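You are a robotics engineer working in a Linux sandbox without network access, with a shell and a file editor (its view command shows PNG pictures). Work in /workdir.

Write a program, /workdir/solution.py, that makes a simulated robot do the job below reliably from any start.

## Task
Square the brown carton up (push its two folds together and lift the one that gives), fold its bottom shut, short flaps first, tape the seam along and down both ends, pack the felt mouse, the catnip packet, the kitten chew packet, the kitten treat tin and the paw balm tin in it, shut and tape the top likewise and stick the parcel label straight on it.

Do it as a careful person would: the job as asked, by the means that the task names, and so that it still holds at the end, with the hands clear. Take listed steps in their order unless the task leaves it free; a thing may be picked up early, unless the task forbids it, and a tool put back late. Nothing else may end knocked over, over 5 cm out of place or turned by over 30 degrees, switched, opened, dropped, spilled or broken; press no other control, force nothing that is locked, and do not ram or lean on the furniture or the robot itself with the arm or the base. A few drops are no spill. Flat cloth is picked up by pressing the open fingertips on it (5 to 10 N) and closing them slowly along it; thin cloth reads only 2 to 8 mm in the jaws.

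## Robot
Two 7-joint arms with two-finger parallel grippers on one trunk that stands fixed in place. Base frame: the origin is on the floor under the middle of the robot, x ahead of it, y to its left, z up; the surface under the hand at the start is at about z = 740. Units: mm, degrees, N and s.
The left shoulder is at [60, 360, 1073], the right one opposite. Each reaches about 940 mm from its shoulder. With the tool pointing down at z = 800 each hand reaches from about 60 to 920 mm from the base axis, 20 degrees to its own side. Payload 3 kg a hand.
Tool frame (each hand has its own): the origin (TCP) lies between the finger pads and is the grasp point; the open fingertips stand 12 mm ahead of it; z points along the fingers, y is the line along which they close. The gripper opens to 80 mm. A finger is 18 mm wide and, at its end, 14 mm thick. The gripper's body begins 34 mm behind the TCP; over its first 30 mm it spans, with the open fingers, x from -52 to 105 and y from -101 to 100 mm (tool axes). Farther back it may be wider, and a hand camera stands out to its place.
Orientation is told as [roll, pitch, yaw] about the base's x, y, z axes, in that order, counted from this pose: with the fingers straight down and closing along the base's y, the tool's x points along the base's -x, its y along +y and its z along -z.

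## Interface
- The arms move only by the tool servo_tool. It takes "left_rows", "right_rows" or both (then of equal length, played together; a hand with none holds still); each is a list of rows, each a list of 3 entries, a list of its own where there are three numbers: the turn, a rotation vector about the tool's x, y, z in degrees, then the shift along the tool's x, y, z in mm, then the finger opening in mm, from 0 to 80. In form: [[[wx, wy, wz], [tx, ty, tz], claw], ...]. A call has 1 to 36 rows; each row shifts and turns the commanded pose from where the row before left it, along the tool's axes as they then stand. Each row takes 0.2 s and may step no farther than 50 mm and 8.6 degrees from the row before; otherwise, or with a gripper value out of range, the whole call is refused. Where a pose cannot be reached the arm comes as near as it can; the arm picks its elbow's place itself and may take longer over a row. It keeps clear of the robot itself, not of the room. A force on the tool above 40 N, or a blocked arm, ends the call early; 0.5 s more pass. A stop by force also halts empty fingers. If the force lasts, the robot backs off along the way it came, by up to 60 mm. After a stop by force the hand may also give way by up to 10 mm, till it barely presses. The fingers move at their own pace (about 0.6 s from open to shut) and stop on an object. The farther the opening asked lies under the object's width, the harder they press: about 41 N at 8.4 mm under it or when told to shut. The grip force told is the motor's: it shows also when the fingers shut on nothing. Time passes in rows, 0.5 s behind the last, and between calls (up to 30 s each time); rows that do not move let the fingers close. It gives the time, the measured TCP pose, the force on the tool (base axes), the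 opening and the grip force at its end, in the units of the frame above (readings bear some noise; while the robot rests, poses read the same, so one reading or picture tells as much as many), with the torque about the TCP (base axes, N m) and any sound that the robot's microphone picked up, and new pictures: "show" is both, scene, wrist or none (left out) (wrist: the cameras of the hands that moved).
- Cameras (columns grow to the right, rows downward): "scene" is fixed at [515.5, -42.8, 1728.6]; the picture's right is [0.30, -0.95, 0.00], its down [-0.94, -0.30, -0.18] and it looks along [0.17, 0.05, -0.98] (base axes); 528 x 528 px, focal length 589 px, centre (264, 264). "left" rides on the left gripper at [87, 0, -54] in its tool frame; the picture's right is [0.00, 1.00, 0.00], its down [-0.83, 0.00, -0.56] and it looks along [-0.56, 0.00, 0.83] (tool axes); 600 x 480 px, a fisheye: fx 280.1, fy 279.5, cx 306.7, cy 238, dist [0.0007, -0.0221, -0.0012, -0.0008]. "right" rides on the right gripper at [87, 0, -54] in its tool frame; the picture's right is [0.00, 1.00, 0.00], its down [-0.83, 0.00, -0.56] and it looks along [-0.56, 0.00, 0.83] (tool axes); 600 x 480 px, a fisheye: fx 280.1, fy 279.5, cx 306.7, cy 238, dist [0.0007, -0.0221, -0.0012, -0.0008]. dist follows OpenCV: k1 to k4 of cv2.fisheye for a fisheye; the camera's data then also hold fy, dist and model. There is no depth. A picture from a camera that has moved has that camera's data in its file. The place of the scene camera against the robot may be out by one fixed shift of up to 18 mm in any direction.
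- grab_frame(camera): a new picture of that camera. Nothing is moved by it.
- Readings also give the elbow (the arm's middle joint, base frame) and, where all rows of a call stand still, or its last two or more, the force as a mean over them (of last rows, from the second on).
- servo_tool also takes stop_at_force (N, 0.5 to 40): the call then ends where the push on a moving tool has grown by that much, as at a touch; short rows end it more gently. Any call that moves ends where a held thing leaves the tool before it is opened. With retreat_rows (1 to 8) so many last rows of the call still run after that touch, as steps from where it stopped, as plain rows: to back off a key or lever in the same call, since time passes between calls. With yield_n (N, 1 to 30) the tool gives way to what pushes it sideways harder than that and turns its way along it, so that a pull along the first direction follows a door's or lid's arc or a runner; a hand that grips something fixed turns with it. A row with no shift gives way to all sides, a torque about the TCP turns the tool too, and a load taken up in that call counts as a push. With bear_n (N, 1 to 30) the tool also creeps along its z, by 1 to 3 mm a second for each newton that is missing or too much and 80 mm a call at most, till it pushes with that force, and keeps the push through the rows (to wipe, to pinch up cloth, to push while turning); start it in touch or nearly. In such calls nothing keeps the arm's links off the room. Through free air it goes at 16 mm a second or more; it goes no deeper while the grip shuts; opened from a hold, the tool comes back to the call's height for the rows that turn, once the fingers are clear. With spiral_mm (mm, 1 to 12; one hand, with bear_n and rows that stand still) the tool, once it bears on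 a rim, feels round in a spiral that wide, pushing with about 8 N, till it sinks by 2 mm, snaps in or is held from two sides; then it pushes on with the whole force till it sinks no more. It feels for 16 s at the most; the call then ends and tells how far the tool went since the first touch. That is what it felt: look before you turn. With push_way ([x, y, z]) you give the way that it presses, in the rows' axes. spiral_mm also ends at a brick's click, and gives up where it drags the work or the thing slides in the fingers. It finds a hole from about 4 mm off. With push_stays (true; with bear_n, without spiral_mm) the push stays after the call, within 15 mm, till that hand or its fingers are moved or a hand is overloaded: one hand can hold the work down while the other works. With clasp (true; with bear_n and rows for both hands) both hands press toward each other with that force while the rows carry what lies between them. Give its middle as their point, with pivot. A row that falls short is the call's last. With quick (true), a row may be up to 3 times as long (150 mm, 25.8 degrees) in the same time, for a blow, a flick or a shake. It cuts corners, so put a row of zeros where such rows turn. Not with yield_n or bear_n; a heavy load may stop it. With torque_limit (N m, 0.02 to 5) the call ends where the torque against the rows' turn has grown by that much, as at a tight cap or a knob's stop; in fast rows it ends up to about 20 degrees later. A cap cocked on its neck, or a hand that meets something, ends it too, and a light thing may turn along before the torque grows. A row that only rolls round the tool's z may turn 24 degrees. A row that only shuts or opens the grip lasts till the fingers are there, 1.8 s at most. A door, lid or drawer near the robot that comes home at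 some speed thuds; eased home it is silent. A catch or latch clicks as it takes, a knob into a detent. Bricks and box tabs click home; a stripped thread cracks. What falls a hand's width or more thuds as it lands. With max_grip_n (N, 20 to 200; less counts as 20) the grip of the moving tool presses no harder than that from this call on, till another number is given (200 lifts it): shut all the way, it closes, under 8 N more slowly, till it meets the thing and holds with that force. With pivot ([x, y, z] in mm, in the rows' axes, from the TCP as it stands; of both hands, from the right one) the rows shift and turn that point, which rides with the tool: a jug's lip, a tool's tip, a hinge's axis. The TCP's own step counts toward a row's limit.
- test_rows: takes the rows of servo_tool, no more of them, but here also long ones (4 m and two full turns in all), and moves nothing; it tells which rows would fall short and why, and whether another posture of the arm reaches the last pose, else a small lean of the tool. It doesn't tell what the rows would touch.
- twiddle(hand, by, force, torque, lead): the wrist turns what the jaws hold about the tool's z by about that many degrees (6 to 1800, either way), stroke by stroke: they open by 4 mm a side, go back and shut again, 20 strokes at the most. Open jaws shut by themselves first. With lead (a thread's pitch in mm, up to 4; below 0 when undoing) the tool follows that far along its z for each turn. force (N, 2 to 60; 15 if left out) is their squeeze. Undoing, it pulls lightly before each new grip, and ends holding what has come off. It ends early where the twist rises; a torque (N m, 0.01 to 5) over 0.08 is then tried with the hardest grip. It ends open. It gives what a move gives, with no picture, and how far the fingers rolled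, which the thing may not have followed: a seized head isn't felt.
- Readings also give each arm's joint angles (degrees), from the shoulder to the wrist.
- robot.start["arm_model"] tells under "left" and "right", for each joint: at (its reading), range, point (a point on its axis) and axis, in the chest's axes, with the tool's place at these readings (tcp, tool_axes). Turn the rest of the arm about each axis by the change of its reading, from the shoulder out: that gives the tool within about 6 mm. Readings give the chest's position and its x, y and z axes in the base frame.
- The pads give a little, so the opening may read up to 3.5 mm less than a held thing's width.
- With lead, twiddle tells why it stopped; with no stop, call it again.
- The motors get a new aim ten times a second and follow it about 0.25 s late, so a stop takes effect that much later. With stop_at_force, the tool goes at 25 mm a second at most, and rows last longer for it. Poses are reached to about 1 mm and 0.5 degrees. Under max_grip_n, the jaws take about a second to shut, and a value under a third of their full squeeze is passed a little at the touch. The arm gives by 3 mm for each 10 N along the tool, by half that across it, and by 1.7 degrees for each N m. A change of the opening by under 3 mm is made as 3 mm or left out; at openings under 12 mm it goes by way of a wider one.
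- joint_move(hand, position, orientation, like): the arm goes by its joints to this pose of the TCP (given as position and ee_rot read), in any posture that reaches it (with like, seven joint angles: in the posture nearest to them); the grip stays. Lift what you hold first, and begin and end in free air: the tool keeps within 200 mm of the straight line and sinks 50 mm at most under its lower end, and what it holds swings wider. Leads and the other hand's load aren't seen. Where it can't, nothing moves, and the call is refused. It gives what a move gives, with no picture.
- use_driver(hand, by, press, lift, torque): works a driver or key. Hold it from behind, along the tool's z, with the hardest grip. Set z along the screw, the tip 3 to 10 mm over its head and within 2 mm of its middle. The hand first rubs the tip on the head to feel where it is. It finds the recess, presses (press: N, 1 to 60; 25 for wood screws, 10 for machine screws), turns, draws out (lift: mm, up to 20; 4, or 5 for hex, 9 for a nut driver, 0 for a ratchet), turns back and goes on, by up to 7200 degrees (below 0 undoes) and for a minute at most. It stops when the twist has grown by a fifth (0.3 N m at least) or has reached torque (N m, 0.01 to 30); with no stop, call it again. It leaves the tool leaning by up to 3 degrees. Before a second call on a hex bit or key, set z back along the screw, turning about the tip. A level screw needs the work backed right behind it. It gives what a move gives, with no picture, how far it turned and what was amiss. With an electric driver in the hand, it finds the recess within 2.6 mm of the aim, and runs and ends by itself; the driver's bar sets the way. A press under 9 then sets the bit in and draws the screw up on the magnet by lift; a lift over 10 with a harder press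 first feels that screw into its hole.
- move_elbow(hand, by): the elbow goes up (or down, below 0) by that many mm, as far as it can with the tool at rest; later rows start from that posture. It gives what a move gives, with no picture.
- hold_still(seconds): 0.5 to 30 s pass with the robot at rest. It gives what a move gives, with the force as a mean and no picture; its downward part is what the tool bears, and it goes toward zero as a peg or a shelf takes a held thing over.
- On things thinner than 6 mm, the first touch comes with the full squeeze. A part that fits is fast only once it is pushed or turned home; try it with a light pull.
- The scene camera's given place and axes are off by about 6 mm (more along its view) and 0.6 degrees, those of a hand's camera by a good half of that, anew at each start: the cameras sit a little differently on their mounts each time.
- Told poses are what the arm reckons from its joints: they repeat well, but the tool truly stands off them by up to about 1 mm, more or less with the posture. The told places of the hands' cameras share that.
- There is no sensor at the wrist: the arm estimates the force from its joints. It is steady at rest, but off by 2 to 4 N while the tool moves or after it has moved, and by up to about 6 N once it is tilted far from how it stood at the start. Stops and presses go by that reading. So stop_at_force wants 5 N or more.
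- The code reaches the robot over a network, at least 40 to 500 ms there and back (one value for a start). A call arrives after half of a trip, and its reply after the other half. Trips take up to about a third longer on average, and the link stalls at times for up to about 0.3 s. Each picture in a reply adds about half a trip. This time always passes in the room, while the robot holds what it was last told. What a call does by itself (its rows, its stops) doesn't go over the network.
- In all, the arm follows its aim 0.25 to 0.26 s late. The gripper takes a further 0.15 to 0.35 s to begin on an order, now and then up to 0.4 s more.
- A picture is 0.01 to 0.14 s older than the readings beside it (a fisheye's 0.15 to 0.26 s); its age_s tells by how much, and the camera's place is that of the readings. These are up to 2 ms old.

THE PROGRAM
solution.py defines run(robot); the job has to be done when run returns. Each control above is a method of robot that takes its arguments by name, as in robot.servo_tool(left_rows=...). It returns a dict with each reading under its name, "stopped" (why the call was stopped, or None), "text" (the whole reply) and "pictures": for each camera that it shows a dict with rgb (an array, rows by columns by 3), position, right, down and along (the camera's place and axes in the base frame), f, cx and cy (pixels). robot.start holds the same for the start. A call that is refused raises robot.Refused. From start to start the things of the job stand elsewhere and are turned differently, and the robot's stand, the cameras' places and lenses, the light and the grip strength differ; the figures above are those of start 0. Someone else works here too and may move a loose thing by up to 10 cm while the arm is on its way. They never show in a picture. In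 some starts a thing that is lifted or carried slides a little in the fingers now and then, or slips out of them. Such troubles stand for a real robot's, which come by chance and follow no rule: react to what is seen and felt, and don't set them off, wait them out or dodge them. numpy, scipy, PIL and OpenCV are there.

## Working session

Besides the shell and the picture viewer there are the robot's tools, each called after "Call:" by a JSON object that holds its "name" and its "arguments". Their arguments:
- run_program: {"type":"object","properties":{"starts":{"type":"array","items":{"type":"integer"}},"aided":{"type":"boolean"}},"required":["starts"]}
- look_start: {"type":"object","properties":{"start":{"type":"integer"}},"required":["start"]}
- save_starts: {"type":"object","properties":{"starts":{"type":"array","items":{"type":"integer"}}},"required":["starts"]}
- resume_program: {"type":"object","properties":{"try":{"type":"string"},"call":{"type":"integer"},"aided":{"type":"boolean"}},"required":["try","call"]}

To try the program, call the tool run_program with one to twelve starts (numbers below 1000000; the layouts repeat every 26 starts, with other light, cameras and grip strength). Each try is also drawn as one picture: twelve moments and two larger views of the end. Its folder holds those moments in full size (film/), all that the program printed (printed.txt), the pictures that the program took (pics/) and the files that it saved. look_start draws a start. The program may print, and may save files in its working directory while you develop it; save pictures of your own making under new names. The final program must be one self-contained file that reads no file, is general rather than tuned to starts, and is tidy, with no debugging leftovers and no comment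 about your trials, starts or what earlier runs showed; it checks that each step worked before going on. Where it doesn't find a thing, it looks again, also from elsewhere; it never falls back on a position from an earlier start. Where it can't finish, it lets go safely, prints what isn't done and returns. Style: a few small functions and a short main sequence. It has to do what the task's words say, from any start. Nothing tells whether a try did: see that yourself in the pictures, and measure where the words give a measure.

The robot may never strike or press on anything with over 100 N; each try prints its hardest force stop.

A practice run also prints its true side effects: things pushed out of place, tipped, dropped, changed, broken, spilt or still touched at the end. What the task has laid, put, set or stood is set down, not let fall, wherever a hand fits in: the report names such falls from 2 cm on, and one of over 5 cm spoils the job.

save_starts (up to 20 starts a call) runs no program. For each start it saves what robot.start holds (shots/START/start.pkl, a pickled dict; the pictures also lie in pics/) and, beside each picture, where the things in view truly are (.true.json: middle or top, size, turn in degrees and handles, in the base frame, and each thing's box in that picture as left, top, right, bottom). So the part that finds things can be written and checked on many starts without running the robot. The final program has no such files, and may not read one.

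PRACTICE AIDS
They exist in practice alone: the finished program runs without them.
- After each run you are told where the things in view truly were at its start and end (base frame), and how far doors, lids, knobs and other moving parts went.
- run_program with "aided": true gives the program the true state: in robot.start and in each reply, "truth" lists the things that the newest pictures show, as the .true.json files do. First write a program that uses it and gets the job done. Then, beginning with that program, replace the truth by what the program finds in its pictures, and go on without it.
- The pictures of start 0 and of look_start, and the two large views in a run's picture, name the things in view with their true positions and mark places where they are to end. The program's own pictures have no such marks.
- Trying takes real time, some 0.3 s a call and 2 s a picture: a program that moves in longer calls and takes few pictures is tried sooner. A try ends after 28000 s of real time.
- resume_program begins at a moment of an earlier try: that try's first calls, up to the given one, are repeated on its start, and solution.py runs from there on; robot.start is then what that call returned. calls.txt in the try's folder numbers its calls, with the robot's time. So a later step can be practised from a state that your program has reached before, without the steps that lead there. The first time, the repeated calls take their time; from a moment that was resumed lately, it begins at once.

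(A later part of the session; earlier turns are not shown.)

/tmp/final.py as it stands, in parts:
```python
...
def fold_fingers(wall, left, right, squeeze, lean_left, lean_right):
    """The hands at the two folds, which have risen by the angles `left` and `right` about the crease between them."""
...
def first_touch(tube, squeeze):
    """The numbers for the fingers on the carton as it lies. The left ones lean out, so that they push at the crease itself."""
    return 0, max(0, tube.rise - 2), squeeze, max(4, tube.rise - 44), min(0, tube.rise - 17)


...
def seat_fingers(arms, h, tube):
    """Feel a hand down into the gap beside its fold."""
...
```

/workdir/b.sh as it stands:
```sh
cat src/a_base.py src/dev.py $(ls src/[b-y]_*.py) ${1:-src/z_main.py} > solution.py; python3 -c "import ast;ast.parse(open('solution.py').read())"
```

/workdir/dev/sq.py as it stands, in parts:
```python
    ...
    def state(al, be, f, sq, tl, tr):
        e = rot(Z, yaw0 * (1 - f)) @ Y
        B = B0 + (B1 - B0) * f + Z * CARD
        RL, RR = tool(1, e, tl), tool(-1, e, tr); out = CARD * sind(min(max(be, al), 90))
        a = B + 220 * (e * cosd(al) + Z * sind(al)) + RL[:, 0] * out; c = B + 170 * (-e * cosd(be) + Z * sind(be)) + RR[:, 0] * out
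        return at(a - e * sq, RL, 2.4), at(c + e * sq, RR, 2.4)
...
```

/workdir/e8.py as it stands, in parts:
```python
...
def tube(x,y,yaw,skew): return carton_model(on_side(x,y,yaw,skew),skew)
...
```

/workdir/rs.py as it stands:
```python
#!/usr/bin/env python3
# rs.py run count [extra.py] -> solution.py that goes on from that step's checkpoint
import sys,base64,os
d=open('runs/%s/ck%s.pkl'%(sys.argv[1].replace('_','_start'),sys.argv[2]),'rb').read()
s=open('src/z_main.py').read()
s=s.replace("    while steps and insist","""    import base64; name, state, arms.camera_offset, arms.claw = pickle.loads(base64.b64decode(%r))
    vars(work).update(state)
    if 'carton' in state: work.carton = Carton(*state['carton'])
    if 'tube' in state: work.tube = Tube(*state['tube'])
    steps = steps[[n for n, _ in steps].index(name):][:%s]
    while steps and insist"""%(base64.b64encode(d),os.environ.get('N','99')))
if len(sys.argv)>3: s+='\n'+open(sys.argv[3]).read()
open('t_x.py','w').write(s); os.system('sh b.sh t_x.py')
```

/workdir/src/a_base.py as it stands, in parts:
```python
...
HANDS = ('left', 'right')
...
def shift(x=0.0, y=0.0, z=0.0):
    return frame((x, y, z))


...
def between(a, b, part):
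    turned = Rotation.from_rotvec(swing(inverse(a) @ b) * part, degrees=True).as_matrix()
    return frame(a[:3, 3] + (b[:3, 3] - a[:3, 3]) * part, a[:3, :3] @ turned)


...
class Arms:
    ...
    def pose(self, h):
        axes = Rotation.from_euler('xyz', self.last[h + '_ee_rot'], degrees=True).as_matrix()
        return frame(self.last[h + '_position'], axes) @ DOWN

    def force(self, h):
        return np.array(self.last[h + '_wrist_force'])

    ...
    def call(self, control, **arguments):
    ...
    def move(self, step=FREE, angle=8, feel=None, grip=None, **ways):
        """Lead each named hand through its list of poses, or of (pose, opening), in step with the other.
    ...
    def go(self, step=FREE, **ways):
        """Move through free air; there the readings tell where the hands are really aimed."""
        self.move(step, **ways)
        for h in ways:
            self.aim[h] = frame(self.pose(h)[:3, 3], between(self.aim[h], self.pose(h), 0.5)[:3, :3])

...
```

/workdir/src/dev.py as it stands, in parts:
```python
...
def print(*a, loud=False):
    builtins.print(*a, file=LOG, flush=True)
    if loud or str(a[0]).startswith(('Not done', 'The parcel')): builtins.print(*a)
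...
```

View /workdir/v/a.png

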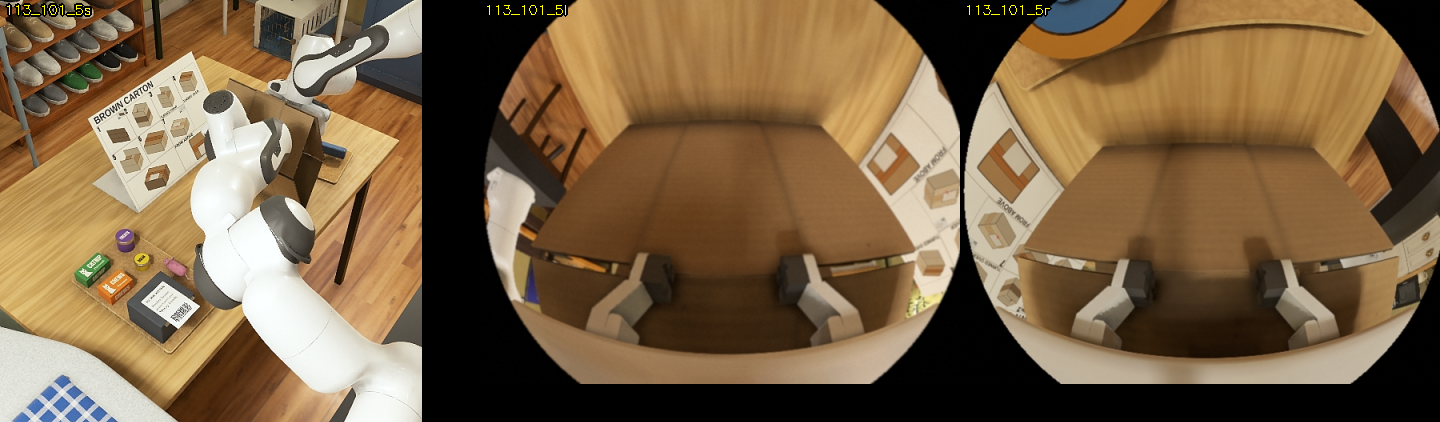

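```bash
cd /workdir; cat > x_b.py <<'E'
def bend_creases(arms, tube, goal):
    arms.go(25, **{h: shift(z=50) @ pose for h, pose in fold_fingers(tube.wall, *first_touch(tube, -4)).items()})
    for h in HANDS:
        seat_fingers(arms, h, tube)
    keys = ((0, 0, 0, 0, -2, 4, -15), (7, 0, 0, 0, 11, 4, -15), (10, 0, 0, 4, 12, 4, -10), (6, 0, 0.2, 10, 10, 4, -3), (7, 0, 0.5, 20, 8, 4, -2),
            (8, 0.4, 0.7, 35, 6, 4, -5), (10, 1, 0.7, 50, 4.5, 5, -6), (10, 1, 25, 60, 2, 15, 3), (12, 1, 58, 62, 1, 18, 15), (8, 1, 66, 72, 1, 28, 24),
            (3, 1, 66, 72, 1, 28, 24), (8, 1, 58, 62, 0, 18, 15), (8, 1, 32, 74, 0, 30, 15), (8, 1, 12, 86, 0, 36, 15))
    states = np.vstack([np.linspace(a[1:], b[1:], b[0] + 1)[1:] for a, b in zip(keys, keys[1:])])
    poses = [fold_fingers(between(tube.wall, goal, state[0]), *np.maximum(state[1:], first_touch(tube, -2))) for state in states]
    cuts = [0, 36, 48, 58, 64, 70, 72, 74, 76, 78, 81, 89, 105]
    for a, b in zip(cuts, cuts[1:]):
        arms.move(**{h: [pose[h] for pose in poses[a:b]] for h in HANDS})
        T = {e['name']: e for c in HANDS for e in arms.call('grab_frame', camera=c)['truth']}
        print(states[b - 1][1:3], *['%s d%s F%s' % (h[0], (arms.pose(h) - arms.aim[h])[1:3, 3], arms.force(h)[1:]) for h in HANDS], [(k[13:17], e['centre'][1:], e.get('now')) for k, e in T.items() if k in ('brown carton', 'brown carton right wall')], loud=True)
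    raise SystemExit
E
N=1 python3 rs.py 113_101 9 x_b.py
```

```text
(no output)
```

Call:
{"name": "resume_program", "arguments": {"try": "113_start101", "call": 9, "aided": true}}

```text
start 101: the program ran to its end; ended at 102 s after 53 calls; force stops 0; side effects: gift is still touched; gift right is still touched; gift left is still touched; picture: runs/114_start101/film.png
truly, at the start (base frame, mm): brown carton middle [630.0, 5.0, 742.0], turned -78.0 degrees; felt mouse middle [661.0, 173.0, 762.0], turned 0.0 degrees; brown carton inside top [591.0, -3.0, 828.0], turned -78.0 degrees; catnip packet middle [836.0, 313.0, 766.0], turned -88.0 degrees; kitten chew packet middle [752.0, 315.0, 767.0], turned -93.0 degrees; kitten treat tin middle [836.0, 193.0, 771.0], turned -90.0 degrees; paw balm tin middle [756.0, 215.0, 764.0], turned -90.0 degrees; parcel label middle [583.0, 297.0, 825.0], turned -90.0 degrees; tea towel middle [450.0, 702.0, 882.0], its own corners [[283.0, 815.0, 880.0], [285.0, 811.0, 882.0], [292.0, 812.0, 883.0], [296.0, 812.0, 886.0]], 27% lying open; ironing board middle [350.0, 700.0, 439.0], turned 0.0 degrees; brown carton back bottom flap middle [577.0, -180.0, 752.0], turned to 0.0 degrees (shut 90.0, open 0.0); brown carton front bottom flap middle [543.0, -14.0, 742.0], turned to 0.0 degrees (shut 90.0, open 0.0); brown carton left bottom flap middle [541.0, 12.0, 749.0], turned to 0.0 degrees (shut 90.0, open 0.0); brown carton back wall middle [664.0, -162.0, 752.0], turned to 178.0 degrees (shut 90.0, open 0.0); brown carton left wall middle [625.0, 29.0, 749.0], turned to 2.0 degrees (shut 90.0, open 0.0); brown carton back top flap middle [751.0, -144.0, 752.0], turned to 0.0 degrees (shut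 90.0, open 0.0)
truly, at the end (base frame, mm): brown carton middle [658.0, -104.0, 764.0], turned -90.0 degrees; catnip packet middle [836.0, 313.0, 766.0], turned -88.0 degrees; kitten chew packet middle [752.0, 315.0, 767.0], turned -93.0 degrees; kitten treat tin middle [836.0, 193.0, 771.0], turned -90.0 degrees; paw balm tin middle [756.0, 215.0, 764.0], turned -90.0 degrees; parcel label middle [583.0, 297.0, 825.0], turned -90.0 degrees; brown carton left wall middle [658.0, -3.0, 873.0], turned to 96.2 degrees (shut 90.0, open 0.0); brown carton right wall middle [658.0, -222.0, 828.0], turned to 96.2 degrees (shut 90.0, open 0.0); brown carton left top flap middle [743.0, -3.0, 873.0], turned to 0.0 degrees (shut 90.0, open 0.0); brown carton back wall middle [658.0, -122.0, 937.0], turned to 83.8 degrees (shut 90.0, open 0.0); brown carton left bottom flap middle [573.0, -4.0, 873.0], turned to 0.0 degrees (shut 90.0, open 0.0); brown carton right top flap middle [743.0, -222.0, 828.0], turned to -0.0 degrees (shut 90.0, open 0.0); brown carton right bottom flap middle [573.0, -223.0, 828.0], turned to -0.0 degrees (shut 90.0, open 0.0); brown carton back top flap middle [747.0, -121.0, 937.0], turned to 0.0 degrees (shut 90.0, open 0.0); brown carton back bottom flap middle [569.0, -122.0, 937.0], turned to 0.0 degrees (shut 90.0, open 0.0); brown carton front top flap middle [747.0, -104.0, 765.0], turned to 0.5 degrees (shut 90.0, open 0.0)
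truly, parts that move: brown carton back bottom flap turns from 90 (shut) to 0 (open) degrees: 0 at the start, 0 to 0 on the way, 0 at the end; brown carton front bottom flap turns from 90 (shut) to 0 (open) degrees: 0 at the start, 0 to 0 on the way, 0 at the end; brown carton left bottom flap turns from 90 (shut) to 0 (open) degrees: 0 at the start, 0 to 0 on the way, 0 at the end; brown carton back wall turns from 90 (shut) to 0 (open) degrees: 178 at the start, 45 to 178 on the way, 83.8 at the end; brown carton left wall turns from 90 (shut) to 0 (open) degrees: 2 at the start, 2 to 135 on the way, 96.2 at the end; brown carton back top flap turns from 90 (shut) to 0 (open) degrees: 0 at the start, 0 to 0 on the way, 0 at the end; brown carton left top flap turns from 90 (shut) to 0 (open) degrees: 0 at the start, 0 to 0 on the way, 0 at the end; brown carton front top flap turns from 90 (shut) to 0 (open) degrees: 0 at the start, 0 to 0.5 on the way, 0.5 at the end
[ 0.6 31.2] l d[ 2.1 -0.8] F[ 6.1 -2.7] r d[-2.3  1. ] F[-3.7  1.9] [('', [-40.0, 743.0], None), ('righ', [-219.0, 791.0], 35.3)]
[ 0.7 50. ] l d[-0.1 -0. ] F[ 1.2 -1.7] r d[-0.1  0.1] F[-0.3  0.8] [('', [-109.0, 743.0], None), ('righ', [-271.0, 812.0], 53.2)]
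[25. 60.] l d[-0.6  0.3] F[ 0.6 -2.8] r d[-0.1 -0.1] F[ 0.7 -0.8] [('', [-117.0, 790.0], None), ('righ', [-261.0, 821.0], 84.8)]
[41.5 61. ] l d[-0.5  0.8] F[ 2.4 -1.6] r d[ 1.  -0.6] F[ 0.9 -0.8] [('', [-134.0, 815.0], None), ('righ', [-260.0, 821.0], 102.8)]
[58. 62.] l d[-0.   0.5] F[-1.7  0. ] r d[ 0.5 -0.6] F[ 0.8 -0.4] [('', [-158.0, 836.0], None), ('righ', [-260.0, 821.0], 120.0)]
[60.  64.5] l d[-0.3  0.5] F[-0.4 -2. ] r d[0. 0.] F[ 0.9 -0.7] [('', [-162.0, 838.0], None), ('righ', [-257.0, 823.0], 124.6)]
[62. 67.] l d[-0.5  1. ] F[-0.2 -2. ] r d[ 0.6 -0.5] F[-0.5 -0.6] [('', [-166.0, 839.0], None), ('righ', [-254.0, 824.0], 129.2)]
[64.  69.5] l d[-0.4  1.3] F[-0.1 -0.4] r d[0.1 0. ] F[-0.3 -0.2] [('', [-164.0, 840.0], None), ('righ', [-245.0, 820.0], 133.3)]
[66. 72.] l d[3.7 1.5] F[9.2 0.6] r d[-3.6 -1.1] F[-7.4 -3. ] [('', [-164.0, 842.0], None), ('righ', [-243.0, 821.0], 135.0)]
[66. 72.] l d[3.8 1.5] F[9.2 0.7] r d[-3.5 -1.1] F[-7.5 -3. ] [('', [-164.0, 842.0], None), ('righ', [-243.0, 821.0], 135.0)]
[58. 62.] l d[-0.3  1. ] F[0.3 0. ] r d[0.4 0.1] F[1.4 1.5] [('', [-153.0, 835.0], None), ('righ', [-255.0, 815.0], 119.0)]
[12. 86.] l d[0.6 0.3] F[ 1.1 -0.5] r d[-0.5  2.7] F[0.  6.2] [('', [-104.0, 764.0], None), ('righ', [-222.0, 828.0], 96.2)]
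```

```bash
cd /workdir && wc -l src/*.py
```

```text
  208 src/a_base.py
  198 src/b_eyes.py
  419 src/c_carton.py
  226 src/d_tape.py
   67 src/dev.py
  329 src/e_pack.py
   90 src/f_label.py
   83 src/z_main.py
 1620 total
```

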